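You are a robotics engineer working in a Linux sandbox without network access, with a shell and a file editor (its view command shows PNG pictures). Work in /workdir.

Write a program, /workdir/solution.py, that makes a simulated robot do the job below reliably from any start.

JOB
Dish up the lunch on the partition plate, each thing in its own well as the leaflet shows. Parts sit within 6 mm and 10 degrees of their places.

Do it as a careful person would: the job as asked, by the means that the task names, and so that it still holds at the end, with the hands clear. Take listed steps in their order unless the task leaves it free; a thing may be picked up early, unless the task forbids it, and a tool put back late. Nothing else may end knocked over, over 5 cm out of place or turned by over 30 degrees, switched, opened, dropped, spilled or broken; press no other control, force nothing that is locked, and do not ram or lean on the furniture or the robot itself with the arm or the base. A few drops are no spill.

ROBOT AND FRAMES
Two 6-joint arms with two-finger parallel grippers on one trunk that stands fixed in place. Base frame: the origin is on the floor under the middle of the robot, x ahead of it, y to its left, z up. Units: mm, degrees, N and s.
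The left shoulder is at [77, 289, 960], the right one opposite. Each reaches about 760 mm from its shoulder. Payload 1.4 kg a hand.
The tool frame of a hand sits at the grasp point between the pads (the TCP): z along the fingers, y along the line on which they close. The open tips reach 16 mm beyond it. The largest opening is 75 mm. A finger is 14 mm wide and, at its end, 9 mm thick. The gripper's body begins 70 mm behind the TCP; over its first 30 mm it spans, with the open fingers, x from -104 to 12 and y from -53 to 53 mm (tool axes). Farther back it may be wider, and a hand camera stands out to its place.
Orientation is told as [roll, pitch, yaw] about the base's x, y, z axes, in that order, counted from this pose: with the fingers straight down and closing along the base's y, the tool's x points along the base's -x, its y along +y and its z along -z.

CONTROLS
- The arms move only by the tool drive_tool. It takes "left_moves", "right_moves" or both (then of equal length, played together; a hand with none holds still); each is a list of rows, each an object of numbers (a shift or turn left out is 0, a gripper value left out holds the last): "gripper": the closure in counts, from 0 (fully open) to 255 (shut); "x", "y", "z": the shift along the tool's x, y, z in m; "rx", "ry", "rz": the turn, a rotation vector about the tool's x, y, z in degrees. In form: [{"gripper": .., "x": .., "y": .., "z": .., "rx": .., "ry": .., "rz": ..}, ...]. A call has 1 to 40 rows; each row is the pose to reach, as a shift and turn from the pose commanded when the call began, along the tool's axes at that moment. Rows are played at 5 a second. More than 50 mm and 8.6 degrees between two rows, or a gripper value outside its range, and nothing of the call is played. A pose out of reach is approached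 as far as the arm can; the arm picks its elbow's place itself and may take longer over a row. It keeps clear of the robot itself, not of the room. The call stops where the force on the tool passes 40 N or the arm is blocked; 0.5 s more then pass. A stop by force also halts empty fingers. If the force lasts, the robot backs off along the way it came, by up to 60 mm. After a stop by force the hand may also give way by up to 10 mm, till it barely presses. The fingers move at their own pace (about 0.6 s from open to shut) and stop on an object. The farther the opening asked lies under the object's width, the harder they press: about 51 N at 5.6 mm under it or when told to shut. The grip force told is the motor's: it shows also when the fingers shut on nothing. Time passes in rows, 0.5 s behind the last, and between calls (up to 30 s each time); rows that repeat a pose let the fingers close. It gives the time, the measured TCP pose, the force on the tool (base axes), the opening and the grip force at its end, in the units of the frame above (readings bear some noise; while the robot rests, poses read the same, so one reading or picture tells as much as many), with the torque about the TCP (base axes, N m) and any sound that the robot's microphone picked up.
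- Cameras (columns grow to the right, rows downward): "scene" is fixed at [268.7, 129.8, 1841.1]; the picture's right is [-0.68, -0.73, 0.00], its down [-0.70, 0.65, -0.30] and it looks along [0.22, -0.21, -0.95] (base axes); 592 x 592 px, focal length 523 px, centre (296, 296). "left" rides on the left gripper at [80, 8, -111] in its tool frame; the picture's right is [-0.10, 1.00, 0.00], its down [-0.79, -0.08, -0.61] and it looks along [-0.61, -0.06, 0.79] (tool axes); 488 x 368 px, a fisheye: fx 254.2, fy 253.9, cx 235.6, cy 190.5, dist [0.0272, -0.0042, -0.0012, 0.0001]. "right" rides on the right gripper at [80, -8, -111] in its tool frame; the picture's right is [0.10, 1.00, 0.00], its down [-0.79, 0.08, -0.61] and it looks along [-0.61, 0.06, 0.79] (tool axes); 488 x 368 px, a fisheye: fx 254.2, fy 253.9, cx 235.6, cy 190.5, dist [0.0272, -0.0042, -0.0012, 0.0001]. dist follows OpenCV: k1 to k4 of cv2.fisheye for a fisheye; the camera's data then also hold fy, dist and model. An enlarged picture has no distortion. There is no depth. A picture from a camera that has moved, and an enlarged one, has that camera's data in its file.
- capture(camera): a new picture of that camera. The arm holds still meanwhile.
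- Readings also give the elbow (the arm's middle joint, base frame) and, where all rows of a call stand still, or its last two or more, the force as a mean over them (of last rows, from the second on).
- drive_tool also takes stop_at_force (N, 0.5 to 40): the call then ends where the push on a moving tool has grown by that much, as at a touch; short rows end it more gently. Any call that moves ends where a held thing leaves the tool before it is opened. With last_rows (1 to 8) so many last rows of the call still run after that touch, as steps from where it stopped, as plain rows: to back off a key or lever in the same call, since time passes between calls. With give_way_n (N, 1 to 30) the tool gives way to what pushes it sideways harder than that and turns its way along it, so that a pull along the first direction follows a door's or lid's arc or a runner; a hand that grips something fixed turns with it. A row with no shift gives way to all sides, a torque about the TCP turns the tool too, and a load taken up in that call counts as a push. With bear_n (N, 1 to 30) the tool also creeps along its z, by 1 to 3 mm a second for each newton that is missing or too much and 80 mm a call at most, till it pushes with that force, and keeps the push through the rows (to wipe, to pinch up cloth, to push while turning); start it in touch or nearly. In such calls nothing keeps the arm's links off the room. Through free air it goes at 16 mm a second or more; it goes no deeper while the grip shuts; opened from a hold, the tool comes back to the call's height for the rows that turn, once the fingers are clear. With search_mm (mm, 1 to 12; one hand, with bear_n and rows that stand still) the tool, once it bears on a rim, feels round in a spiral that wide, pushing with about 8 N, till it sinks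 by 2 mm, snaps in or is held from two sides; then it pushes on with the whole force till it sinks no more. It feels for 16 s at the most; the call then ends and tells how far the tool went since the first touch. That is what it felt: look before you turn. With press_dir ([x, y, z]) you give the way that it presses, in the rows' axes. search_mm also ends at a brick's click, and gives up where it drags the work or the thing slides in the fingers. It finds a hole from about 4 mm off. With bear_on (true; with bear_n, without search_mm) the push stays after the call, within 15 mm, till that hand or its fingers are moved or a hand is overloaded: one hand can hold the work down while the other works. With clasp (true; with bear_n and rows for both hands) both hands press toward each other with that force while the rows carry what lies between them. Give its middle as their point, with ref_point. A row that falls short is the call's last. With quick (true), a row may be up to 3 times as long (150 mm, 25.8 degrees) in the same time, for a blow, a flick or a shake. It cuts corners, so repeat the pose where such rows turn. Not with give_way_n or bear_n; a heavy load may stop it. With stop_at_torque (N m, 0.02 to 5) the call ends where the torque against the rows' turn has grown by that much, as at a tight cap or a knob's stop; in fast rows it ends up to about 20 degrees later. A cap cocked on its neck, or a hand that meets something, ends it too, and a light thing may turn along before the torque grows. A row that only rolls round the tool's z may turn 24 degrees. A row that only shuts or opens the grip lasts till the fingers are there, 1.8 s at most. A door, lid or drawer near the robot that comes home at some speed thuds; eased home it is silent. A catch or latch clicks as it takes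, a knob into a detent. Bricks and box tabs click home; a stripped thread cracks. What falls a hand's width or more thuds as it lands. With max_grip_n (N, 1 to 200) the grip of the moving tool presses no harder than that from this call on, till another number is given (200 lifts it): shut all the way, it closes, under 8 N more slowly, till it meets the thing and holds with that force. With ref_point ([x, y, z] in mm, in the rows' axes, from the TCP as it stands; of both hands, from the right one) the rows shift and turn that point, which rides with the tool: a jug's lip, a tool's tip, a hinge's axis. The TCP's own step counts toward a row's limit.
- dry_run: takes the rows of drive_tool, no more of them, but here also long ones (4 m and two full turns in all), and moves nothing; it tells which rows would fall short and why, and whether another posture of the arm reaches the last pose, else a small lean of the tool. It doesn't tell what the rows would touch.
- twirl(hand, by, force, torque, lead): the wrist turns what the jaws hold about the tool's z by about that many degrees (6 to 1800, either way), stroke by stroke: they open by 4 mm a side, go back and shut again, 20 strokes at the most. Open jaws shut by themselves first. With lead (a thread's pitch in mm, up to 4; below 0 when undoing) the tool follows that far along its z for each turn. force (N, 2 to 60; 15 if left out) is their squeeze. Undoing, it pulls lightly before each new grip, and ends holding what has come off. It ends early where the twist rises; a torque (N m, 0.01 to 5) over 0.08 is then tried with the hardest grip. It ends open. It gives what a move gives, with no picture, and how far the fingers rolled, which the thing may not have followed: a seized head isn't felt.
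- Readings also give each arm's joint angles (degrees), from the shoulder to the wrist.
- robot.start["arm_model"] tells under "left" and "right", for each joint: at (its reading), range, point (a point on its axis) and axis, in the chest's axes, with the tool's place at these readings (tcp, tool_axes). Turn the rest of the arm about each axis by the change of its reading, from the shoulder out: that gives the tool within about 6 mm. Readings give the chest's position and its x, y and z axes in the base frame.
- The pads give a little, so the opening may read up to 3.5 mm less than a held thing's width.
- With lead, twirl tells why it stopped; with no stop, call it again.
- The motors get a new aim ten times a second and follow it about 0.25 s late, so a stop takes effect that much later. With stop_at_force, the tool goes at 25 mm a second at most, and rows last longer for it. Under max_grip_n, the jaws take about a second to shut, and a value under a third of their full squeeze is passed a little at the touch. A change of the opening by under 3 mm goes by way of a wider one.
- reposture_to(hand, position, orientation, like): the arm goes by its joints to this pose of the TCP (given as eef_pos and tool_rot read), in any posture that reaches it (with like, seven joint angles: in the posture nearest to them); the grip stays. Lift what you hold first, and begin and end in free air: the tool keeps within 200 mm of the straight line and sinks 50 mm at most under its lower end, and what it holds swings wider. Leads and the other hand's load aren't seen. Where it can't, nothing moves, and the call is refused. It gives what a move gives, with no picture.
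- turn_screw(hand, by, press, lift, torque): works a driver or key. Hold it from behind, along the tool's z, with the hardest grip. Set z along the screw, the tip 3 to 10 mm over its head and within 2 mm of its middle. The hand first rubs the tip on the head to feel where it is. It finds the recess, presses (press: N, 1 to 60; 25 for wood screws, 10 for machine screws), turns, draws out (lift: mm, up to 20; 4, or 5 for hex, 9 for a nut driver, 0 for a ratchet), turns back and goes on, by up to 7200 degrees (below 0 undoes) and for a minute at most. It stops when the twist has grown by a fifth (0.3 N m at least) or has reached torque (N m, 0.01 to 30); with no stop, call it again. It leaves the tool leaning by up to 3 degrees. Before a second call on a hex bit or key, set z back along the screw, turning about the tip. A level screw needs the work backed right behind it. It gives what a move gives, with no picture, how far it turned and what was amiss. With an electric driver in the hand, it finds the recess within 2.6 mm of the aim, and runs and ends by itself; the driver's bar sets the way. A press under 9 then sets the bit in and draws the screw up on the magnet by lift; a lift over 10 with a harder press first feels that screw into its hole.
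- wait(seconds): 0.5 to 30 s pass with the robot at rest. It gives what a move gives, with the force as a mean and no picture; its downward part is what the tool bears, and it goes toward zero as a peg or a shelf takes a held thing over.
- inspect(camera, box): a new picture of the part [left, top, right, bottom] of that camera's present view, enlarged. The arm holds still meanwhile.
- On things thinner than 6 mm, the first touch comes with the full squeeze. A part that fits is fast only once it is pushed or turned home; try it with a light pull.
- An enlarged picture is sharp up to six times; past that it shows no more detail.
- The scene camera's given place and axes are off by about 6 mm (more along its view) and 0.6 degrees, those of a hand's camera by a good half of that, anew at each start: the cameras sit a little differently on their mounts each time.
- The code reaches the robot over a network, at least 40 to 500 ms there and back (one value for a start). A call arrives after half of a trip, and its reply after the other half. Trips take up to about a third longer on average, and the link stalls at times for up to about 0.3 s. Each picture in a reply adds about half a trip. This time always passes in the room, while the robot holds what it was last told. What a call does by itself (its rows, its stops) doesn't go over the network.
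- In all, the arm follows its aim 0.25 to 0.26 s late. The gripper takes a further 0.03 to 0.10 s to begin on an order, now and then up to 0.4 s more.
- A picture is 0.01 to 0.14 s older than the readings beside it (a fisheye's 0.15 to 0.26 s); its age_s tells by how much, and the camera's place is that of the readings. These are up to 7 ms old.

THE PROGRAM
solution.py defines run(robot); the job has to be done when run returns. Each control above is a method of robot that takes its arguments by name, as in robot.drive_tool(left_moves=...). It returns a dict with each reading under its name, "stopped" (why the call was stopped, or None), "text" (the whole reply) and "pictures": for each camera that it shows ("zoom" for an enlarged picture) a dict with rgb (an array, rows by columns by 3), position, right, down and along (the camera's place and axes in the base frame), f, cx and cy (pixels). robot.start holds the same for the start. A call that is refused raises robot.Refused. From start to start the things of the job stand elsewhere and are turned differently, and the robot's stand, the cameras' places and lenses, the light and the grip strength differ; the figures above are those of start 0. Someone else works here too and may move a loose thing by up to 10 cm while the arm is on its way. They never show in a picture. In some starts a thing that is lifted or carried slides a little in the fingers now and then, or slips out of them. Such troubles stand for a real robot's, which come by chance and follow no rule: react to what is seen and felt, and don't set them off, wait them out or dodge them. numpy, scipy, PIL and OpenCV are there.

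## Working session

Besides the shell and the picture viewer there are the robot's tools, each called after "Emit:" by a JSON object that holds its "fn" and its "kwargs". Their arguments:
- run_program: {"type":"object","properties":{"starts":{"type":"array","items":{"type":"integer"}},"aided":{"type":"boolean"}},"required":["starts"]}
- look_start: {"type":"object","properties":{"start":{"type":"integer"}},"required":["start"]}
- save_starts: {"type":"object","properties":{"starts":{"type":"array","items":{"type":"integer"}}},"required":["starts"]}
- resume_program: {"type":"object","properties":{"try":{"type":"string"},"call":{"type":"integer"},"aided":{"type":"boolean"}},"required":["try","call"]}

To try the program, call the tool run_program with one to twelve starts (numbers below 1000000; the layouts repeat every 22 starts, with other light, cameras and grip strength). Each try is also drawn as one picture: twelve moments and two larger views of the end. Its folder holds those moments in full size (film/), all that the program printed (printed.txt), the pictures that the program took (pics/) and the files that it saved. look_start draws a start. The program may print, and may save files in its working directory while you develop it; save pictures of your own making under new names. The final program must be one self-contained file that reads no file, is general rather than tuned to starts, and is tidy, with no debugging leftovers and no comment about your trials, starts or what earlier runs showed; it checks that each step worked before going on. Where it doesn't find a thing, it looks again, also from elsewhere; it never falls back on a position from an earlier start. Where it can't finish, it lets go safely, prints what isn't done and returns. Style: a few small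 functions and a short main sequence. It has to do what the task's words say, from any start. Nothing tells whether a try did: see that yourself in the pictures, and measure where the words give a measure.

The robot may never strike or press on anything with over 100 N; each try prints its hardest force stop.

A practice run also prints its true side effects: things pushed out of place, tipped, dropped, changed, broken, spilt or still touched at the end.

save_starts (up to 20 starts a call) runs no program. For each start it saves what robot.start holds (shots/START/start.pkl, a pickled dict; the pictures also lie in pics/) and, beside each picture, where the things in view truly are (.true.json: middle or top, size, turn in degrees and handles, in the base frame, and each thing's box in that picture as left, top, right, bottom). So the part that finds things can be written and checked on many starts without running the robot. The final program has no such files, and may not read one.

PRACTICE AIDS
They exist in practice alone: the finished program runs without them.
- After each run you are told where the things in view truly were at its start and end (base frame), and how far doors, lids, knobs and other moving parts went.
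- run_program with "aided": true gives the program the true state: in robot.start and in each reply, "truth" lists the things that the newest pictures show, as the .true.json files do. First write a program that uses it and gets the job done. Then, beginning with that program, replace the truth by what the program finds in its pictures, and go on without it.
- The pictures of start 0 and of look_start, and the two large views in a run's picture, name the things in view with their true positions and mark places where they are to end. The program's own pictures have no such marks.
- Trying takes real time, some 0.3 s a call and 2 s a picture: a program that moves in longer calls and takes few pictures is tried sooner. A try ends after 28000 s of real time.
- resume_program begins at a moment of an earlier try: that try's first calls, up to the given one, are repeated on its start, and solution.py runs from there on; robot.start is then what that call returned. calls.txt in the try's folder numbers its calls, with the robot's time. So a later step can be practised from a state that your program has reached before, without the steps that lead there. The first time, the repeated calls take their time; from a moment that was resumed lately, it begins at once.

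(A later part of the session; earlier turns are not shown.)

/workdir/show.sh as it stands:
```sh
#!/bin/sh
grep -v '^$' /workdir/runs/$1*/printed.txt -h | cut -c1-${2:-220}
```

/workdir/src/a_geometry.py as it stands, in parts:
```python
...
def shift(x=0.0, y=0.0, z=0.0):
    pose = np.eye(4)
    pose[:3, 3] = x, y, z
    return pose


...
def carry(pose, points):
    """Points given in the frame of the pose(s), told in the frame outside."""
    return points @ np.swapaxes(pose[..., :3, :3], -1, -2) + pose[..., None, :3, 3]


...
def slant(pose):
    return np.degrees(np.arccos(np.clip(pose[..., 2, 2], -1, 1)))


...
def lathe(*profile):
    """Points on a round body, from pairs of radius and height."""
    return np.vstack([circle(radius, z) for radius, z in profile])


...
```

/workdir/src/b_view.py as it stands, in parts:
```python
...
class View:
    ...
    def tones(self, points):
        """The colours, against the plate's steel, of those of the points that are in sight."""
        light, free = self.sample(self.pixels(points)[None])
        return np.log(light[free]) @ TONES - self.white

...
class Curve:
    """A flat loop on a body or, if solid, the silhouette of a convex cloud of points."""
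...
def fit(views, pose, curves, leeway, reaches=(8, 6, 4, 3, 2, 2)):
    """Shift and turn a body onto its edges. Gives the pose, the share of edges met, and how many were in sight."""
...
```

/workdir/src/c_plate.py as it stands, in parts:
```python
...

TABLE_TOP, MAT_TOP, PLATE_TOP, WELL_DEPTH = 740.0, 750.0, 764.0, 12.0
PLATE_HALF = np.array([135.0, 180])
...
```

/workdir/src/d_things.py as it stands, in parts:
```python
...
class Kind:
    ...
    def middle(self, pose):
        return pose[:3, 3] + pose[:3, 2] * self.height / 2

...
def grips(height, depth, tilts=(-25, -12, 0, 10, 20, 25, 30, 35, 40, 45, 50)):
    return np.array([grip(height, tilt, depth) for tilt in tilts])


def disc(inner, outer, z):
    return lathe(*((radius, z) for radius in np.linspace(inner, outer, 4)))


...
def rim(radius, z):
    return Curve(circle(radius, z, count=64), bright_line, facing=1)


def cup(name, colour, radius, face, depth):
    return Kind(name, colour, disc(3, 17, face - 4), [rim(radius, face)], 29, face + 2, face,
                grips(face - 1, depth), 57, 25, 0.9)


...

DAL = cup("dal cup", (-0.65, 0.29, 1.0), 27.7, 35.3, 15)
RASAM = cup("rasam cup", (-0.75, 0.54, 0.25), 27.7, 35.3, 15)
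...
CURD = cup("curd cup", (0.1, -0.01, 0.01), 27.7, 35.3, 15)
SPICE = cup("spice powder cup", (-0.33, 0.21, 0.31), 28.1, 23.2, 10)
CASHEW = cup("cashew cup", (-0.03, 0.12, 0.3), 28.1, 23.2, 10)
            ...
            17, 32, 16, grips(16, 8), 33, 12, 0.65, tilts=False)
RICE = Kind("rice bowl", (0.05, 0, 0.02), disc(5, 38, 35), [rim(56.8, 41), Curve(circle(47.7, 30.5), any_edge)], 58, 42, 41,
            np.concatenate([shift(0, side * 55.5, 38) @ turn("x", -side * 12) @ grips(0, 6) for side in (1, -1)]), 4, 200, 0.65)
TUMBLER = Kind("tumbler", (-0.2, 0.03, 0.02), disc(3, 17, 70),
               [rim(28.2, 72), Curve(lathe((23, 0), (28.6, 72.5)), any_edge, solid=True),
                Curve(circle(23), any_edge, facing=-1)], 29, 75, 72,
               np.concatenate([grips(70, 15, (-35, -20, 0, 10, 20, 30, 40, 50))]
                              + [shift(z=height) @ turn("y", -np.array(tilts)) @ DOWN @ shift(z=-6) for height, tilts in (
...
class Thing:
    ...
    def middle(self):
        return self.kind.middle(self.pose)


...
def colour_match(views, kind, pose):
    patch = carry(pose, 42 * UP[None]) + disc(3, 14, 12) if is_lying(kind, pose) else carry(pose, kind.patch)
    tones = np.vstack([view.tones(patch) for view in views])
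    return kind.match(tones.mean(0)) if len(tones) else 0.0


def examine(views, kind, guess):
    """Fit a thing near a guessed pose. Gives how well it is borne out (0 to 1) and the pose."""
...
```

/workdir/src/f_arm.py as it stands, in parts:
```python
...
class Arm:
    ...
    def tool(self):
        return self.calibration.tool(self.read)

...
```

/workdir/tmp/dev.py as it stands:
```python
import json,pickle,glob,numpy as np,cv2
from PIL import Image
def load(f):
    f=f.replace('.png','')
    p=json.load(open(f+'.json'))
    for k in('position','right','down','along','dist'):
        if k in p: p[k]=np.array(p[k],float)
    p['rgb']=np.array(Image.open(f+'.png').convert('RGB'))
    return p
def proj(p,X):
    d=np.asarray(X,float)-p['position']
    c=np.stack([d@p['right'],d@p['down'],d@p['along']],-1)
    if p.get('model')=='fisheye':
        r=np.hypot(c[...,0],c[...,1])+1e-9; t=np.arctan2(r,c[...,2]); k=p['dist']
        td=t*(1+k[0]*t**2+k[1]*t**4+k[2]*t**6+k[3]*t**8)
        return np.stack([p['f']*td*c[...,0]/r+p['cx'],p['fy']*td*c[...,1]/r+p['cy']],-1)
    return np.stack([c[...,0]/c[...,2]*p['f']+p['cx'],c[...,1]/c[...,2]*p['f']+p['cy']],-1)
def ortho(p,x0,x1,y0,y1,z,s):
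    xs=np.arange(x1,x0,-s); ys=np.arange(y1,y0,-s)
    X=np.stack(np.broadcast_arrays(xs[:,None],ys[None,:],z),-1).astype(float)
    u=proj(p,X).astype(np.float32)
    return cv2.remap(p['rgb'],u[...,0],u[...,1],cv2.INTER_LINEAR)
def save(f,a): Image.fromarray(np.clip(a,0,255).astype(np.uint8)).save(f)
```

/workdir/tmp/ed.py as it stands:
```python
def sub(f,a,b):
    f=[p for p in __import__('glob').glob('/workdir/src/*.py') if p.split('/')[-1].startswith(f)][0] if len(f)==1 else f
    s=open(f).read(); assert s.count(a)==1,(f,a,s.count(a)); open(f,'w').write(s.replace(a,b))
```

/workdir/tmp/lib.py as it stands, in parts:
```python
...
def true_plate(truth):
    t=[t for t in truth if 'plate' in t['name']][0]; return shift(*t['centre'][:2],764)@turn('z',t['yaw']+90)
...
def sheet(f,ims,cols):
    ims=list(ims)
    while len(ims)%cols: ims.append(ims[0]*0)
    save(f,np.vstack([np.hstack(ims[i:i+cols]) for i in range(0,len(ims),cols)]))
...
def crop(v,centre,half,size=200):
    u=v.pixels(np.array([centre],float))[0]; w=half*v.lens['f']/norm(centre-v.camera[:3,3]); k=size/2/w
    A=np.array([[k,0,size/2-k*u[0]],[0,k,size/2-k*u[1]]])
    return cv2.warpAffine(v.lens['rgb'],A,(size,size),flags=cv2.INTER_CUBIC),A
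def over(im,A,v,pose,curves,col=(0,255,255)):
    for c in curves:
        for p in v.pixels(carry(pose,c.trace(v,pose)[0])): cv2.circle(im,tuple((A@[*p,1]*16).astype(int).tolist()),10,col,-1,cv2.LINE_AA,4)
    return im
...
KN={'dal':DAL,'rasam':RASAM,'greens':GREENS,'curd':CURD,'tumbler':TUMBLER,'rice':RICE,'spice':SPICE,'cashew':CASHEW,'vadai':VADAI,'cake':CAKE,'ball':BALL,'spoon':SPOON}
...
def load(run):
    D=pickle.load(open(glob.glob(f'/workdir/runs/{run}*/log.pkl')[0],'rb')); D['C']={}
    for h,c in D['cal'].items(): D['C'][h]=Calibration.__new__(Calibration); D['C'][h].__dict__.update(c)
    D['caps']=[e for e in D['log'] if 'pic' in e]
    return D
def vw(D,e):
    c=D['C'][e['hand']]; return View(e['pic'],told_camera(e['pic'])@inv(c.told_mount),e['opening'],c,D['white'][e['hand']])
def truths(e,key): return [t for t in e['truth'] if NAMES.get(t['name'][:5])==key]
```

```bash
cd /workdir; ./show.sh 012 200 | tail -n +231 | grep -A4 -E 'plan' | grep -E 'hold|plan|!!' | cut -c1-150 | tail -62; cat > tmp/t28.py <<'E'
exec(open('tmp/lib.py').read())
D=load(sys.argv[1]); a,b=map(int,sys.argv[2:4])
for e in D['log']:
    if a<=e['call']<=b:
        if 'pic' in e: print(e['call'],e['stage'],'capture'); continue
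        h=[k for k in e['kw'] if 'moves' in k][0][:-6]; r=e['r']; rows=e['kw'][h+'_moves']
        print(e['call'],e['stage'],h,len(rows),'g',rows[0].get('gripper'),{k:v for k,v in e['kw'].items() if 'moves' not in k},'t%.1f'%r['clock'],r[h+'_eef_pos'],r[h+'_tool_rot'],'F',r[h+'_contact_force'],'w',r[h+'_grip_width'],r[h+'_grasp_force'],(r['stopped'] or '')[:70])
E
python3 tmp/t28.py 012 76 100; python3 tmp/t28.py 012 1080 1088;  python3 tmp/t28.py 012 1459 1467
```

```text
[1407 2421s]   plan right [ 341.7 -119.1  787.9] [ 0.1 -6.2 10.1] well
[1418 2433s]   hold 56.2 [ 1.7  0.6 17.1] [ 340.6 -117.1  792.9] tilt 2 err [-3.1  1.8  3.3] true tilt 0
[1420 2435s]   hold 56.2 [ 1.5  1.  17.1] [ 341.9 -117.1  817. ] tilt 1 err [-2.8  2.7  3.4] true tilt 2
[1422 2437s]   hold 56.2 [ 1.3  0.8 17.6] [ 342.3 -116.9  782.4] tilt 0 err [-2.   0.8  2.5] true tilt 2
[1430 2452s]   plan right [ 341.3 -118.8  787.9] [-0.4 -5.7  0.1] well
[1441 2464s]   hold 55.7 [ 0.6  0.9 14. ] [ 340.  -116.4  796.8] tilt 3 err [-3.3  1.4  5.1] true tilt 0
[1443 2465s]   hold 55.7 [-0.3 -0.4 13.3] [ 343.4 -118.2  818.8] tilt 4 err [-2.9  0.6  6.1] true tilt 2
[1445 2467s]   hold 55.7 [-0.5  0.7 14.3] [ 341.8 -116.3  788.1] tilt 2 err [-2.9 -0.7  4.2] true tilt 1
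[1453 2481s]   plan right [ 461.3 -335.7  768.6] [  0. -35.  70.] well
[1464 2498s]   hold 52.0 [-0.  -0.2 11.8] [ 464.  -328.8  780.5] tilt 2 err [-1.9 -2.1 -3. ] true tilt 0
      !! 1465 /put ['stopped in row 8 (right hand): the held thing left the tool; the commanded pose is now the measured one']
[1469 2511s]   plan right [ 459.2 -334.   769.6] [  0. -35.  70.] well
[1479 2528s]   hold 52.0 [ 0.1  0.1 11.2] [ 461.5 -331.1  780.4] tilt 2 err [-2.3 -4.4 -2.1] true tilt 0
[1482 2541s]   hold 52.0 [-0.  -0.5 11.6] [419.6 151.6 825.6] tilt 3 err [-2.9 -0.9  1.3] true tilt 1
[1484 2543s]   hold 52.0 [-0.1  0.2 11.4] [416.4 153.7 789.4] tilt 1 err [-1.3  0.4  1.8] true tilt 3
[1499 2580s]   plan right [ 246.5 -389.   773.8] [  0. -25. -90.] well
[1509 2592s]   hold 51.7 [ 2.9 -0.3 10.4] [ 247.8 -385.2  788.4] tilt 3 err [2.2 2.8 4.9] true tilt 0
[1512 2608s]   hold 51.7 [ 3.1 -0.4  9.7] [340.5 148.8 824.4] tilt 1 err [-6.  -2.3  8. ] true tilt 2
[1514 2610s]   hold 51.7 [ 2.8 -0.6 10.3] [342.1 155.9 788.8] tilt 1 err [-4.2 -3.4  6.5] true tilt 2
[1530 2647s]   plan left [ 319.1 -213.7  771.2] [ -0. -35. -70.] well
[1545 2671s]   hold 51.4 [ 1.7 -0.  10.6] [ 317.4 -215.4  784.8] tilt 2 err [-1.4  1.7  2.6] true tilt 0
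[1547 2680s]   hold 51.4 [ 1.7  0.2 10.6] [418.4 152.6 831.8] tilt 1 err [-0.7  3.6  0.8] true tilt 1
[1549 2682s]   hold 51.4 [ 1.9 -0.  10.3] [420.5 152.6 798.2] tilt 1 err [-1.8 -0.8  0.7] true tilt 2
[1562 2710s]   plan right [ 341.1 -398.3  774.7] [ -0. -25.  60.] well
[1569 2729s]   plan right [ 341.6 -399.1  775.1] [  0. -25.  70.] well
[1576 2749s]   plan right [ 341.8 -398.8  774. ] [  0. -25.  70.] well
[1583 2769s]   plan right [ 341.7 -398.5  774.1] [  0. -25.  70.] well
[1590 2789s]   plan right [ 341.7 -398.8  774.9] [  0. -25.  70.] well
[1597 2809s]   plan right [ 341.6 -398.7  774.5] [  0. -25.  70.] well
[1604 2828s]   plan right [ 341.3 -398.2  773.7] [ -0. -25.  60.] well
[1611 2847s]   plan right [ 341.6 -398.7  774.2] [ -0. -25.  70.] well
[1618 2867s]   plan right [ 566.5 -277.6  769.7] [-5.  -1.3 99.1] well
[1629 2885s]   hold 11.0 [-17.5   0.2  14.5] [ 562.3 -259.2  777. ] tilt 1 err [-0.8 -2.1 -1.5] true tilt 6
[1632 2896s]   hold 11.0 [-18.4  -0.6  14.9] [281.4  18.6 818.9] tilt 5 err [ 0.5 -0.1  2.7] true tilt 2
[1634 2899s]   hold 11.0 [-18.6  -0.7  15. ] [280.1  17.9 783.5] tilt 5 err [ 0.  -0.5  1.8] true tilt 3
[1646 2919s]   plan right [ 397.  -250.8  775.1] [ -0. -30.  40.] well
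[1655 2933s]   hold 31.6 [ 7.7 -1.   1.6] [ 392.8 -256.3  793.7] tilt 0 err [-11.9 -13.    1.6] true tilt 0
      !! 1656 /put ['stopped in row 8 (right hand): the held thing left the tool; the commanded pose is now the measured one']
[1661 2945s]   plan right [ 390.9 -254.4  779.6] [  0. -30.  50.] well
[1668 2961s]   plan right [ 391.3 -252.4  777.4] [ -0. -30.  40.] well
[1678 2976s]   hold 31.4 [ 0.  -0.2 10.7] [ 392.5 -251.2  789.5] tilt 0 err [-4.2 -4.9 -1.6] true tilt 0
[1681 2986s]   hold 31.4 [ 0.6 -0.4  9.9] [284.2 153.1 828.6] tilt 0 err [ 2.7 -4.3  0.9] true tilt 1
[1683 2988s]   hold 31.4 [ 0.6 -0.5  9.8] [279.2 153.7 790.8] tilt 1 err [ 4.6 -2.7  3.4] true tilt 1
76 /pick left 40 g 0 {} t167.9 [380.5, 389.6, 833.1] [-1.2, -20.4, -74.2] F [0.1, 0.5, 0.3] w 75.0 0.0 
77 /pick left 6 g 0 {} t169.7 [380.3, 389.7, 821.5] [-1.1, -21.3, -80.1] F [0.2, -0.2, 0.2] w 75.0 0.0 
78 /pick capture
79 /pick capture
80 /pick left 2 g 7 {'max_grip_n': 200} t170.8 [380.1, 389.6, 821.5] [-1.1, -21.3, -80.1] F [0.1, -0.8, 0.3] w 75.0 0.0 
81 /pick left 2 g None {} t171.7 [380.5, 389.8, 814.0] [-1.1, -21.3, -80.1] F [0.1, -0.5, 0.4] w 75.0 0.0 
82 /pick left 1 g None {} t172.5 [379.8, 389.6, 812.0] [-1.1, -21.3, -80.6] F [-0.5, -0.1, -1.3] w 75.0 0.1 
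83 /pick left 1 g None {} t173.3 [380.2, 390.9, 811.6] [-1.5, -21.4, -80.2] F [1.6, -0.4, -0.5] w 75.0 0.0 
84 /pick left 3 g None {'stop_at_force': 25} t174.6 [380.4, 389.9, 793.5] [-1.4, -21.4, -80.4] F [0.6, 1.2, 0.2] w 75.0 0.0 
85 /pick left 1 g None {'stop_at_force': 25} t175.4 [380.4, 390.2, 786.8] [-1.3, -21.3, -80.0] F [0.2, 0.1, 1.0] w 75.0 0.0 
86 /pick left 2 g 255 {'max_grip_n': 25} t177.3 [380.7, 390.3, 786.3] [-0.9, -21.2, -80.0] F [0.7, 0.3, 0.2] w 55.9 26.0 
87 /pick left 4 g None {} t178.7 [379.7, 390.8, 810.1] [-1.1, -21.3, -79.9] F [-0.8, -0.6, -0.7] w 55.9 25.8 
88 /pick capture
89 /pick capture
90 /put left 40 g None {} t187.7 [470.4, 248.4, 857.2] [0.6, -18.5, 22.5] F [-0.1, 0.3, -1.1] w 55.9 25.7 
91 /put left 23 g None {} t192.8 [486.4, 163.5, 836.5] [2.3, -19.4, 68.4] F [-1.2, 0.7, -0.1] w 55.9 25.7 
92 /put capture
93 /put left 6 g None {'stop_at_force': 25} t195.2 [485.3, 160.6, 801.5] [2.3, -19.4, 68.4] F [0.3, 0.5, 0.1] w 55.9 25.4 
94 /put capture
95 /put capture
96 /put left 2 g None {'stop_at_force': 25} t196.5 [485.7, 160.9, 790.2] [1.8, -19.4, 68.6] F [0.0, 0.4, -0.7] w 55.9 25.9 
97 /put left 1 g None {'stop_at_force': 25} t197.2 [486.0, 161.3, 788.7] [1.9, -19.6, 68.1] F [-2.1, 0.1, 5.4] w 55.9 25.7 
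98 /put/let_go left 2 g 34 {'max_grip_n': 200} t198.4 [486.7, 161.9, 787.0] [1.9, -19.8, 68.1] F [-0.5, 0.2, 0.8] w 64.7 0.0 
99 /put/let_go left 5 g None {} t199.9 [487.1, 161.3, 812.2] [2.0, -19.8, 68.1] F [0.2, -0.3, -0.6] w 64.7 0.1 
100 /locate left 17 g 0 {} t204.0 [482.6, 167.7, 875.3] [-6.1, -6.2, 21.8] F [-0.2, 0.1, 0.4] w 74.7 0.1 
1080 /pick left 3 g None {'stop_at_force': 25} t1911.3 [507.1, 354.2, 801.0] [10.4, 0.2, -60.9] F [0.2, 0.2, 0.4] w 19.7 0.0 
1081 /pick left 1 g None {'stop_at_force': 25} t1912.1 [508.2, 354.9, 795.9] [10.4, 0.2, -61.4] F [0.6, 0.0, 1.1] w 19.7 0.0 
1082 /pick left 2 g 255 {'max_grip_n': 200} t1913.2 [511.4, 358.0, 797.3] [11.4, 0.6, -61.1] F [-0.9, -1.8, 3.9] w 0.9 52.6 
1083 /pick left 4 g None {} t1914.6 [499.9, 351.1, 816.7] [9.3, 0.3, -61.5] F [-0.2, 0.3, -2.4] w 0.7 52.5 
1084 /pick capture
1085 /pick capture
1086 /put left 39 g None {} t1918.7 [495.8, 252.2, 868.9] [11.8, 0.5, -59.0] F [1.0, 0.5, 0.1] w 0.0 40.7 stopped in row 16 (left hand): the held thing left the tool; the comma
1087 /let_go left 2 g 224 {'max_grip_n': 200} t1919.9 [496.1, 251.9, 869.2] [11.6, 0.4, -59.3] F [-1.0, 0.3, 0.1] w 10.1 0.0 
1088 /let_go left 4 g None {} t1921.2 [491.3, 250.9, 892.7] [11.5, 0.5, -59.4] F [-0.9, 0.1, -0.9] w 10.1 0.1 
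1459 /pick right 1 g None {} t2493.1 [460.1, -333.2, 785.3] [2.4, -36.6, 66.8] F [0.2, 0.4, -0.4] w 69.6 0.1 
1460 /pick right 2 g None {'stop_at_force': 25} t2494.2 [459.1, -333.5, 775.3] [2.9, -36.6, 66.3] F [-0.3, -0.3, 0.3] w 69.6 0.1 
1461 /pick right 1 g None {'stop_at_force': 25} t2495.0 [460.6, -332.1, 768.9] [2.9, -36.9, 66.1] F [-0.3, -0.3, 0.1] w 69.6 0.0 
1462 /pick right 2 g 255 {'max_grip_n': 14} t2497.1 [460.2, -332.5, 768.4] [3.0, -36.9, 65.9] F [-0.2, 0.6, -1.4] w 52.0 13.5 
1463 /pick right 4 g None {} t2498.5 [460.3, -331.7, 792.3] [3.0, -36.9, 65.9] F [-0.4, -0.7, -0.5] w 52.0 13.8 
1464 /pick capture
1465 /put right 40 g None {} t2501.1 [458.3, -331.4, 874.3] [3.2, -36.9, 65.7] F [2.3, -1.1, 0.1] w 34.6 0.1 stopped in row 8 (right hand): the held thing left the tool; the comma
1466 /locate right 18 g 0 {} t2505.7 [467.2, -304.8, 859.5] [-1.3, -4.5, 33.6] F [-0.9, 0.4, 0.5] w 75.1 0.0 
1467 /locate capture
```

```bash
cd /workdir; python3 - <<'E'
exec(open('tmp/ed.py').read())
sub('c','740.0, 750.0, 764.0, 12.0','740.0, 750.0, 764.0, 10.0')
s=open('src/d_things.py').read()
s=s.replace('27.7, 35.3, 15)','27.55, 37.6, 16)').replace('28.1, 23.2, 10)','28.1, 25, 11.5)').replace('29, face + 2, face,','29, face + 0.7, face,').replace('disc(3, 17, face - 4)','disc(3, 17, face - 6)')
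s=s.replace('rim(28.2, 72), Curve(lathe((23, 0), (28.6, 72.5))','rim(28, 75.2), Curve(lathe((23, 0), (28.6, 75.5))').replace('29, 75, 72,','29, 75.5, 75,').replace('grips(70, 15,','grips(72, 15,').replace('rim(56.8, 41)','rim(56.8, 41.3)')
open('src/d_things.py','w').write(s)
E
cat > tmp/t29.py <<'E'
exec(open('tmp/lib.py').read())
D=load('012'); C=D['caps']; P0=[e for e in C if e['call']>64][0]['plate']; W=P0@inv(true_plate(C[0]['truth']))
ims=[]
def tile(call,key,half=45,n=2):
    E=[e for e in C if e['call']<=call]; E=[e for e,f in zip(E,E[1:]+[dict(call=0)]) if f['call']!=e['call']+1][-n:]
    V=[vw(D,e) for e in E]; T=truths(E[0],key); c=min((carry(W,np.array([t['centre']]))[0] for t in T),key=lambda c:norm(c-V[0].tool[:3,3]));k=KN[key]; p=shift(*c)@shift(z=-k.height/2)
    q,p2=examine(V,k,p); print(call,key,'%.2f'%q,k.middle(p2)-c,slant(p2).round(),'%.2f'%colour_match(V,k,p2),np.vstack([v.tones(carry(p2,k.patch)) for v in V]).mean(0),[round(fit([v],p2,k.curves,[8,8,1.5,.5,.5,.01])[1],2) for v in V])
    for v in V:
        im,A=crop(v,c,half,260); over(im,A,v,p2,k.curves); ims.append(im)
tile(1566,'cake',n=3); tile(1499,'cake'); tile(1525,'cake'); tile(1646,'ball',30); tile(1655,'ball',30,n=2);tile(1694,'ball',30); tile(1698,'ball',30); tile(1557,'vadai');tile(1642,'spoon',80); tile(1629,'spoon',80,1)
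sheet('tmp/a.png',ims,5)
E
python3 tmp/t29.py;  python3 tmp/t28.py 012 1694 1709 | cut -c1-120
```

```text
1566 cake 0.69 [-1.11 -3.94  0.08] 0.0 0.95 [-0.48  0.28  0.14] [np.float64(0.63), np.float64(0.79), np.float64(0.59)]
1499 cake 0.97 [-2.28 -3.24  4.43] 0.0 0.96 [-0.48  0.28  0.15] [np.float64(0.76), np.float64(0.84)]
1525 cake 0.89 [-0.64 -0.1   3.05] 0.0 0.83 [-0.67  0.28  0.14] [np.float64(0.88), np.float64(0.75)]
1646 ball 0.83 [-0.76 -2.46 -0.44] 0.0 0.98 [-0.58  0.04  0.02] [np.float64(0.59), np.float64(0.59)]
1655 ball 0.06 [-1.6  -3.82 -1.15] 0.0 0.02 [-0.58 -0.04  0.18] [np.float64(0.48), np.float64(0.16)]
1694 ball 0.94 [ 0.67 -0.51 -0.17] 0.0 0.76 [-0.8   0.04  0.01] [np.float64(0.72), np.float64(0.72)]
1698 ball 0.89 [ 0.43 -0.22  0.35] 0.0 0.65 [-0.87  0.04  0.01] [np.float64(0.72), np.float64(0.0)]
1557 vadai 0.66 [-1.18  1.68  3.74] 0.0 0.94 [-0.22  0.24  0.49] [np.float64(0.55), np.float64(0.34)]
1642 spoon 0.56 [-0.17  2.82  1.89] 0.0 0.94 [-0.54 -0.37 -0.36] [np.float64(0.3), np.float64(0.34)]
1629 spoon 0.00 [0. 0. 0.] 0.0 0.02 [-0.73 -0.11 -0.23] [np.float64(0.23)]
1694 /locate capture
1695 /locate left 20 g None {} t3016.1 [247.3, 392.1, 959.8] [-1.5, 1.2, -1.4] F [-0.6, -1.2, -0.5] w 75.3 0.1 
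1696 /locate right 29 g 0 {} t3022.7 [606.7, -123.7, 872.6] [-22.1, -27.9, 59.9] F [-1.2, -0.9, -0.5] w 74.6 0.0 
1697 /locate capture
1698 /locate right 35 g 0 {} t3030.4 [583.0, -124.8, 908.7] [26.2, -24.0, -30.7] F [2.6, -0.9, 0.5] w 74.6 0.1 
1699 /locate capture
1700 /locate right 13 g 0 {} t3033.9 [621.8, -140.4, 879.9] [34.2, -8.9, -58.1] F [1.2, 0.6, -0.1] w 74.6 0.0 
1701 /locate capture
1702 /locate right 30 g 0 {} t3040.6 [608.8, -124.8, 873.8] [4.1, -39.8, 12.6] F [0.8, 1.7, 0.1] w 74.6 0.1 
1703 /locate capture
1704 /locate right 29 g 0 {} t3047.1 [590.7, -132.7, 893.9] [-27.2, -12.5, 86.8] F [0.9, -0.4, 0.7] w 74.6 0.0 
1705 /locate capture
1706 /locate right 13 g 0 {} t3050.6 [583.2, -154.9, 875.7] [-18.1, -24.1, 56.0] F [1.2, 0.7, -0.6] w 74.6 0.0 
1707 /locate capture
1708 /locate right 34 g 0 {} t3058.1 [588.3, -158.7, 879.5] [26.1, -24.1, -33.3] F [2.4, -0.7, -0.2] w 74.6 0.0 
1709 /locate capture
```

```bash
cd /workdir && cat build.sh && wc -l src/*.py && cat src/a_geometry.py src/b_view.py
```

```text
#!/bin/sh
# ./build.sh        -> final solution.py ;  ./build.sh dev [extra.py] -> with logging
cd /workdir; cat src/*.py > solution.py
if [ "$1" = dev ]; then cat exp/dev.py $2 >> solution.py; fi
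python3 -c "import ast;ast.parse(open('solution.py').read())" && wc -l solution.py
  150 src/a_geometry.py
  196 src/b_view.py
  130 src/c_plate.py
  249 src/d_things.py
  142 src/e_plan.py
   99 src/f_arm.py
  165 src/g_table.py
  108 src/h_job.py
 1239 total
"""Dish up the lunch on the partition plate, in the order and the wells that the leaflet shows.

The hand cameras find the plate and the things, and the plate serves to calibrate both arms.
Each thing is then looked at, moved by the best-suited hand and grip, and looked at again.
Lengths are in mm and angles in degrees; a pose is a 4 x 4 matrix in the base frame.
"""
from copy import copy
from dataclasses import dataclass
from itertools import product

import cv2
import numpy as np
from numpy.linalg import inv, norm
from scipy import ndimage
from scipy.optimize import least_squares
from scipy.spatial.transform import Rotation


class Mishap(Exception):
    """A step did not go as meant."""


# ---------------------------------------------------------------- geometry

def shift(x=0.0, y=0.0, z=0.0):
    pose = np.eye(4)
    pose[:3, 3] = x, y, z
    return pose


def twist(step):
    """The pose(s) given by a shift and a rotation vector."""
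    step = np.asarray(step, float)
    pose = np.tile(np.eye(4), step.shape[:-1] + (1, 1))
    turns = Rotation.from_rotvec(step[..., 3:].reshape(-1, 3), degrees=True)
    pose[..., :3, :3] = turns.as_matrix().reshape(step.shape[:-1] + (3, 3))
    pose[..., :3, 3] = step[..., :3]
    return pose


def untwist(pose):
    return np.r_[pose[:3, 3], Rotation.from_matrix(pose[:3, :3]).as_rotvec(degrees=True)]


def gap(pose, other):
    """How far two poses are apart, in mm and in degrees."""
    return norm(untwist(inv(pose) @ other).reshape(2, 3), axis=1)


def turn(axis, degrees):
    """The turn(s) about the axis 'x', 'y' or 'z'."""
    return twist(np.multiply.outer(degrees, np.eye(6)[3 + "xyz".index(axis)]))


def carry(pose, points):
    """Points given in the frame of the pose(s), told in the frame outside."""
    return points @ np.swapaxes(pose[..., :3, :3], -1, -2) + pose[..., None, :3, 3]


def bearing(vector):
    return np.degrees(np.arctan2(vector[..., 1], vector[..., 0]))


def slant(pose):
    return np.degrees(np.arccos(np.clip(pose[..., 2, 2], -1, 1)))


def wrap(degrees):
    return (degrees + 180) % 360 - 180


def circle(radius, z=0.0, x=0.0, y=0.0, count=32):
    angles = np.linspace(0, 2 * np.pi, count, endpoint=False)
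    return np.c_[x + radius * np.cos(angles), y + radius * np.sin(angles), np.full(count, z)]


def lathe(*profile):
    """Points on a round body, from pairs of radius and height."""
    return np.vstack([circle(radius, z) for radius, z in profile])


def block(xs, ys, zs):
    return np.array(list(product(xs, ys, zs)), float)


# ---------------------------------------------------------------- the arms' build

SHOULDERS = {"left": np.array([60.0, 300, 960]), "right": np.array([60.0, -300, 960])}
SHOULDER_OUT, UPPER_ARM, FOREARM, WRIST_LINK = 20.0, 264.0, 252.3, 73.9
WRIST = np.array([-44, 0, -166.4])  # in the tool frame
ELBOW_CRANK = 13.76
DOWN = np.diag([-1.0, 1, -1, 1])
UP = np.array([0.0, 0, 1])
OPEN = 75.0


def tool_pose(position, roll=0, pitch=0, yaw=0):
    return shift(*position) @ turn("z", yaw) @ turn("y", pitch) @ turn("x", roll) @ DOWN


class Posture:
    """The arm's joints for one pose of the tool or a stack of them."""

    def __init__(self, hand, tool):
        self.fingers, back = tool[..., :3, 2], -tool[..., :3, 0]
        self.wrist = tool[..., :3, :3] @ WRIST + tool[..., :3, 3]
        arm = self.wrist - SHOULDERS[hand]
        self.out = arm * [1, 1, 0] / norm(arm[..., :2], axis=-1, keepdims=True)
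        self.side = np.cross(UP, self.out)
        lean = np.arctan2(np.sum(self.fingers * self.out, -1), -self.fingers[..., 2])
        self.hinge = self.out * np.cos(lean)[..., None] + UP * np.sin(lean)[..., None]
        self.shoulder = SHOULDERS[hand] + SHOULDER_OUT * self.out
        self.forearm_end = self.wrist + WRIST_LINK * np.cross(self.hinge, self.side)
        span = self.forearm_end - self.shoulder
        self.stretch = norm(span, axis=-1)
        bend = np.arccos(np.clip((self.stretch ** 2 - UPPER_ARM ** 2 - FOREARM ** 2) / (2 * UPPER_ARM * FOREARM), -1, 1))
        rise = (np.arctan2(np.sum(span * self.out, -1), span[..., 2])
                - np.arctan2(FOREARM * np.sin(bend), UPPER_ARM + FOREARM * np.cos(bend)))
        self.elbow = self.shoulder + UPPER_ARM * (self.out * np.sin(rise)[..., None] + UP * np.cos(rise)[..., None])
        self.bend = np.degrees(bend)
        self.pitch = 180 - np.degrees(rise + bend + lean) - ELBOW_CRANK
        self.sway = np.degrees(np.arcsin(np.sum(self.fingers * self.side, -1)))
        self.roll = np.degrees(np.arctan2(-np.sum(np.cross(self.hinge, back) * self.fingers, -1),
                                          np.sum(self.hinge * back, -1)))

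    def strain(self):
        """0 at ease, 1 at the edge of what the arm does safely."""
        stretched = np.clip((self.stretch - 440) / 40, 0, 1)
        return np.max([(self.stretch - 470) / 36, (abs(self.pitch) - 74 + 12 * stretched) / 10,
                       (abs(self.sway) - 60) / 20, (abs(self.roll) - 100) / 14, (self.bend - 140) / 15,
                       0 * stretched], axis=0)

    def axes(self):
        """For each joint, a point on its axis and the direction of that."""
        return [(self.shoulder - SHOULDER_OUT * self.out, UP + 0 * self.out), (self.shoulder, self.side),
                (self.elbow, self.side), (self.forearm_end, self.side), (self.wrist, self.hinge), (self.wrist, self.fingers)]

    def loads(self):
        """The torque of the arm's own weight on each joint, in N m."""
        masses = [(0, self.shoulder), (1.5, (self.shoulder + self.elbow) / 2), (1.0, (self.elbow + self.forearm_end) / 2),
                  (0.5, self.forearm_end), (0.4, self.wrist), (0.7, self.wrist + 76 * self.fingers)]
        return [-9.81e-3 * np.sum(sum(kg * (at - point) for kg, at in masses[joint:]) @ np.cross(np.eye(3), UP) * axis, -1)
                for joint, (point, axis) in enumerate(self.axes())]


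def finger(opening, side):
    """The corners of one finger in the tool frame."""
    sections = [(16, -5.5, 2.7), (0, -18.5, 6), (-32, -44, 21), (-47, -69, 24), (-70, -96, 25)]
    return np.array([(x, side * (opening / 2 + y), z) for z, rear, thick in sections
                     for x, y in ((6, 0), (6, thick), (rear, 0), (rear, 2.7))], float)


# ---------------------------------------------------------------- pictures

TONES = np.array([[1 / 3, 1, 0], [1 / 3, -1, 1], [1 / 3, 0, -1]], np.float32)  # brightness, red-green, green-blue


def told_camera(picture):
    axes = np.transpose([picture[key] for key in ("right", "down", "along")])
    return twist([*picture["position"], *Rotation.from_matrix(axes).as_rotvec(degrees=True)])


class View:
    """A picture of a hand camera, with the poses that the camera and the tool truly had."""

    def __init__(self, picture, read, opening, calibration, white):
        self.lens, self.read, self.white = picture, read, white
        self.place(calibration)
        self.light = cv2.GaussianBlur(picture["rgb"].astype(np.float32) + 15, (0, 0), 0.7)
        self.free = np.zeros(self.light.shape[:2], np.uint8)
        cv2.circle(self.free, (int(picture["cx"]), int(picture["cy"])), 268, 1, -1)
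        for part in finger(opening, 1), finger(opening, -1), block((-20, 9), (-50, 50), (-72, -100)):
            self.hide(carry(self.tool, part), 5)
        self.free[[0, -1]] = self.free[:, [0, -1]] = 0

    def place(self, calibration):
        self.tool = calibration.tool(self.read)
        self.camera = self.tool @ calibration.mount

    def hide(self, points, margin=0):
        hull = cv2.convexHull(self.pixels(points).astype(np.int32))
        cv2.fillConvexPoly(self.free, hull, 0)
        cv2.polylines(self.free, [hull], True, 0, 2 * margin + 1)

    def pixels(self, points):
        seen = (points - self.camera[:3, 3]) @ self.camera[:3, :3]
        off_axis = np.hypot(seen[..., 0], seen[..., 1]) + 1e-9
        angle = np.arctan2(off_axis, seen[..., 2])
        scale = angle * np.polyval([*self.lens["dist"][::-1], 1], np.minimum(angle, 1.3) ** 2) / off_axis
        return (seen[..., :2] * scale[..., None] * (self.lens["f"], self.lens["fy"])
                + (self.lens["cx"] - 0.5, self.lens["cy"] - 0.5))

    def tones(self, points):
        """The colours, against the plate's steel, of those of the points that are in sight."""
        light, free = self.sample(self.pixels(points)[None])
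        return np.log(light[free]) @ TONES - self.white

    def sample(self, pixels):
        """The colours at a sheet of pixels, and whether the hand leaves them in sight."""
        pixels = pixels.astype(np.float32)
        return (cv2.remap(self.light, pixels, None, cv2.INTER_LINEAR, borderMode=cv2.BORDER_REPLICATE),
                cv2.remap(self.free, pixels, None, cv2.INTER_NEAREST) > 0)


def sharpness(ray):
    """How finely a camera at the end of that ray shows a level patch: 1 from 200 mm straight above."""
    return np.maximum(ray[..., 2], 0) * 200 ** 2 / norm(ray, axis=-1) ** 3


class Grid:
    """A level patch of the room, cut into square cells."""

    def __init__(self, low, high, cell=3.0):
        self.low, self.cell = np.array(low, float), cell
        self.xy = np.stack(np.meshgrid(*(np.arange(a, b, cell) for a, b in zip(low, high)), indexing="ij"), -1)

    def window(self, middle, reach):
        return tuple(slice(a, b + 1) for a, b in zip(self.index(middle - reach), self.index(middle + reach)))

    def seen(self, view, z, cells=...):
        """The picture as from straight above, for things at that height, and how sharp it is there."""
        points = np.insert(self.xy[cells], 2, z, axis=-1)
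        light, free = view.sample(view.pixels(points))
        ray = view.camera[:3, 3] - points
        return cv2.transform(np.log(light), TONES.T) - view.white, free * sharpness(ray)

    def kernel(self, radius):
        """Offsets from a middle cell, as complex numbers."""
        steps = np.arange(-int(radius / self.cell), int(radius / self.cell) + 1) * self.cell
        return steps[:, None] + 1j * steps

    def index(self, xy):
        cells = np.round((xy - self.low) / self.cell).astype(int)
        return tuple(np.clip(cells[..., axis], 0, self.xy.shape[axis] - 1) for axis in (0, 1))

    def peaks(self, score, spacing, count):
        """The best local maxima, as pairs of score and place."""
        top = (score == ndimage.maximum_filter(score, int(2 * spacing / self.cell) + 1)) & (score > 0)
        order = np.argsort(-score[top])[:count]
        return list(zip(score[top][order], self.xy[top][order]))


def correlate(image, kernel):
    return cv2.filter2D(image.astype(np.float32), -1, kernel.astype(np.float32), borderType=cv2.BORDER_CONSTANT)


def ring_score(grid, tone, free, radius):
    """How well edges run round each cell at that radius (up to 1), and the share of the ring in sight."""
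    slope = np.gradient(tone, axis=0) + 1j * np.gradient(tone, axis=1)
    free = cv2.erode(free.astype(np.uint8), np.ones((3, 3)))
    edges = free * (slope ** 2).sum(-1) / ((abs(slope) ** 2).sum(-1) + 0.025 ** 2)
    offsets = grid.kernel(radius + 6)
    ring = np.exp(-0.5 * ((abs(offsets) - radius) / 2) ** 2)
    ring /= ring.sum()
    facing = ring * np.exp(2j * np.angle(offsets))
    share = correlate(free, ring)
    return (correlate(edges.real, facing.real) + correlate(edges.imag, facing.imag)) / np.maximum(share, 0.6), share


# ---------------------------------------------------------------- fitting shapes to edges

def hollow_edge(tones):
    """The plate's wells are darker than its top."""
    return np.gradient(tones[..., 0] - tones[..., 1] / 3, axis=1) * 30


def any_edge(tones):
    return norm(np.gradient(tones, axis=1) * [0.5, 1, 1], axis=-1) * 22


def blue_edge(tones):
    return np.gradient(tones[..., 1] + tones[..., 2], axis=1) * 12


def bright_line(tones):
    """A steel rim."""
    light = np.pad(tones[..., 0] - tones[..., 1] / 2 - tones[..., 2] / 2, ((0, 0), (4, 4)), "edge")
    return (light[:, 4:-4] - (light[:, :-8] + light[:, 8:]) / 2) * 5


@dataclass
class Curve:
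    """A flat loop on a body or, if solid, the silhouette of a convex cloud of points."""
    points: np.ndarray
    response: callable
    solid: bool = False
    facing: int = 0  # seen only from above (1) or below (-1) in the body's frame

    def trace(self, view, pose):
        """Points along the curve as this view shows it, and the way that it runs there."""
        points = self.points
        if self.solid:
            pixels = view.pixels(carry(pose, points)).astype(np.float32)
            corners = points[cv2.convexHull(pixels, clockwise=True, returnPoints=False)[:, 0]]
            corners = np.vstack([corners, corners[:1]])
            run = np.r_[0, np.cumsum(norm(np.diff(view.pixels(carry(pose, corners)), axis=0), axis=1))]
            marks = np.linspace(0, run[-1], 48, endpoint=False)
            points = np.stack([np.interp(marks, run, column) for column in corners.T], 1)
        return points, np.roll(points, -1, 0) - np.roll(points, 1, 0)


def match_edges(view, pose, curves, reach):
    """For points on the curves: the nearest clear edge across them, within `reach` pixels."""
    steps = np.arange(-reach - 2, reach + 2.1, 0.5)
    found = [np.zeros((0, 7))]
    for curve in curves:
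        if curve.facing * ((inv(pose) @ view.camera)[2, 3] - curve.points[0, 2]) < 0:
            continue
        points, ways = curve.trace(view, pose)
        pixels = view.pixels(carry(pose, points))
        along = view.pixels(carry(pose, points + ways / 100)) - pixels
        across = np.c_[-along[:, 1], along[:, 0]] / (norm(along, axis=1, keepdims=True) + 1e-9)
        light, free = view.sample(pixels[:, None] + steps[:, None] * across[:, None])
        response = curve.response(light / light.mean(1, keepdims=True) @ TONES)
        clear = np.clip(response, 0, None)
        best = (clear / (clear + 1) * np.exp(-0.5 * (steps / reach) ** 2))[:, 2:-2].argmax(1) + 2
        rows = np.arange(len(points))
        for _ in range(2):
            best = np.clip(best + np.sign(response[rows, best + 1] - response[rows, best - 1]).astype(int)
                           * (np.maximum(response[rows, best + 1], response[rows, best - 1]) > response[rows, best]),
                           1, len(steps) - 2)
        before, peak, after = (response[rows, best + k] for k in (-1, 0, 1))
        offset = steps[best] + 0.25 * np.clip((after - before) / np.maximum(2 * peak - before - after, 1e-6), -2, 2)
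        found.append(np.c_[points, across, offset, np.clip(peak, 0, 1)][free[:, len(steps) // 2]])
    return np.split(np.vstack(found), [3, 5, 6], axis=1)


def fit(views, pose, curves, leeway, reaches=(8, 6, 4, 3, 2, 2)):
    """Shift and turn a body onto its edges. Gives the pose, the share of edges met, and how many were in sight."""
    start, nudges = pose, twist(np.eye(6) * 0.01)
    for reach in reaches:
        slopes, offsets, weights = [], [], []
        for view in views:
            points, across, offset, clearness = match_edges(view, pose, curves, reach)
            moved = view.pixels(carry(pose @ nudges, points)) - view.pixels(carry(pose, points))
            slopes.append((moved * across).sum(-1).T * 100)
            offsets.append(offset[:, 0])
            weights.append(clearness[:, 0])
        slopes, offsets, weights = np.vstack(slopes), np.concatenate(offsets), np.concatenate(weights)
        stiffness, step = np.diag(4.0 / np.square(leeway)), np.zeros(6)
        for width in reach, reach / 3, reach / 5:
            trust = slopes.T * weights / (1 + ((offsets - slopes @ step) / width) ** 2)
            step = np.linalg.solve(trust @ slopes + stiffness, trust @ offsets + stiffness @ untwist(inv(pose) @ start))
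        pose = pose @ twist(step)
    met = weights * np.exp(-0.5 * ((offsets - slopes @ step) / 0.8) ** 2)
    return pose, met.sum() / max(len(met), 24), len(met)
```

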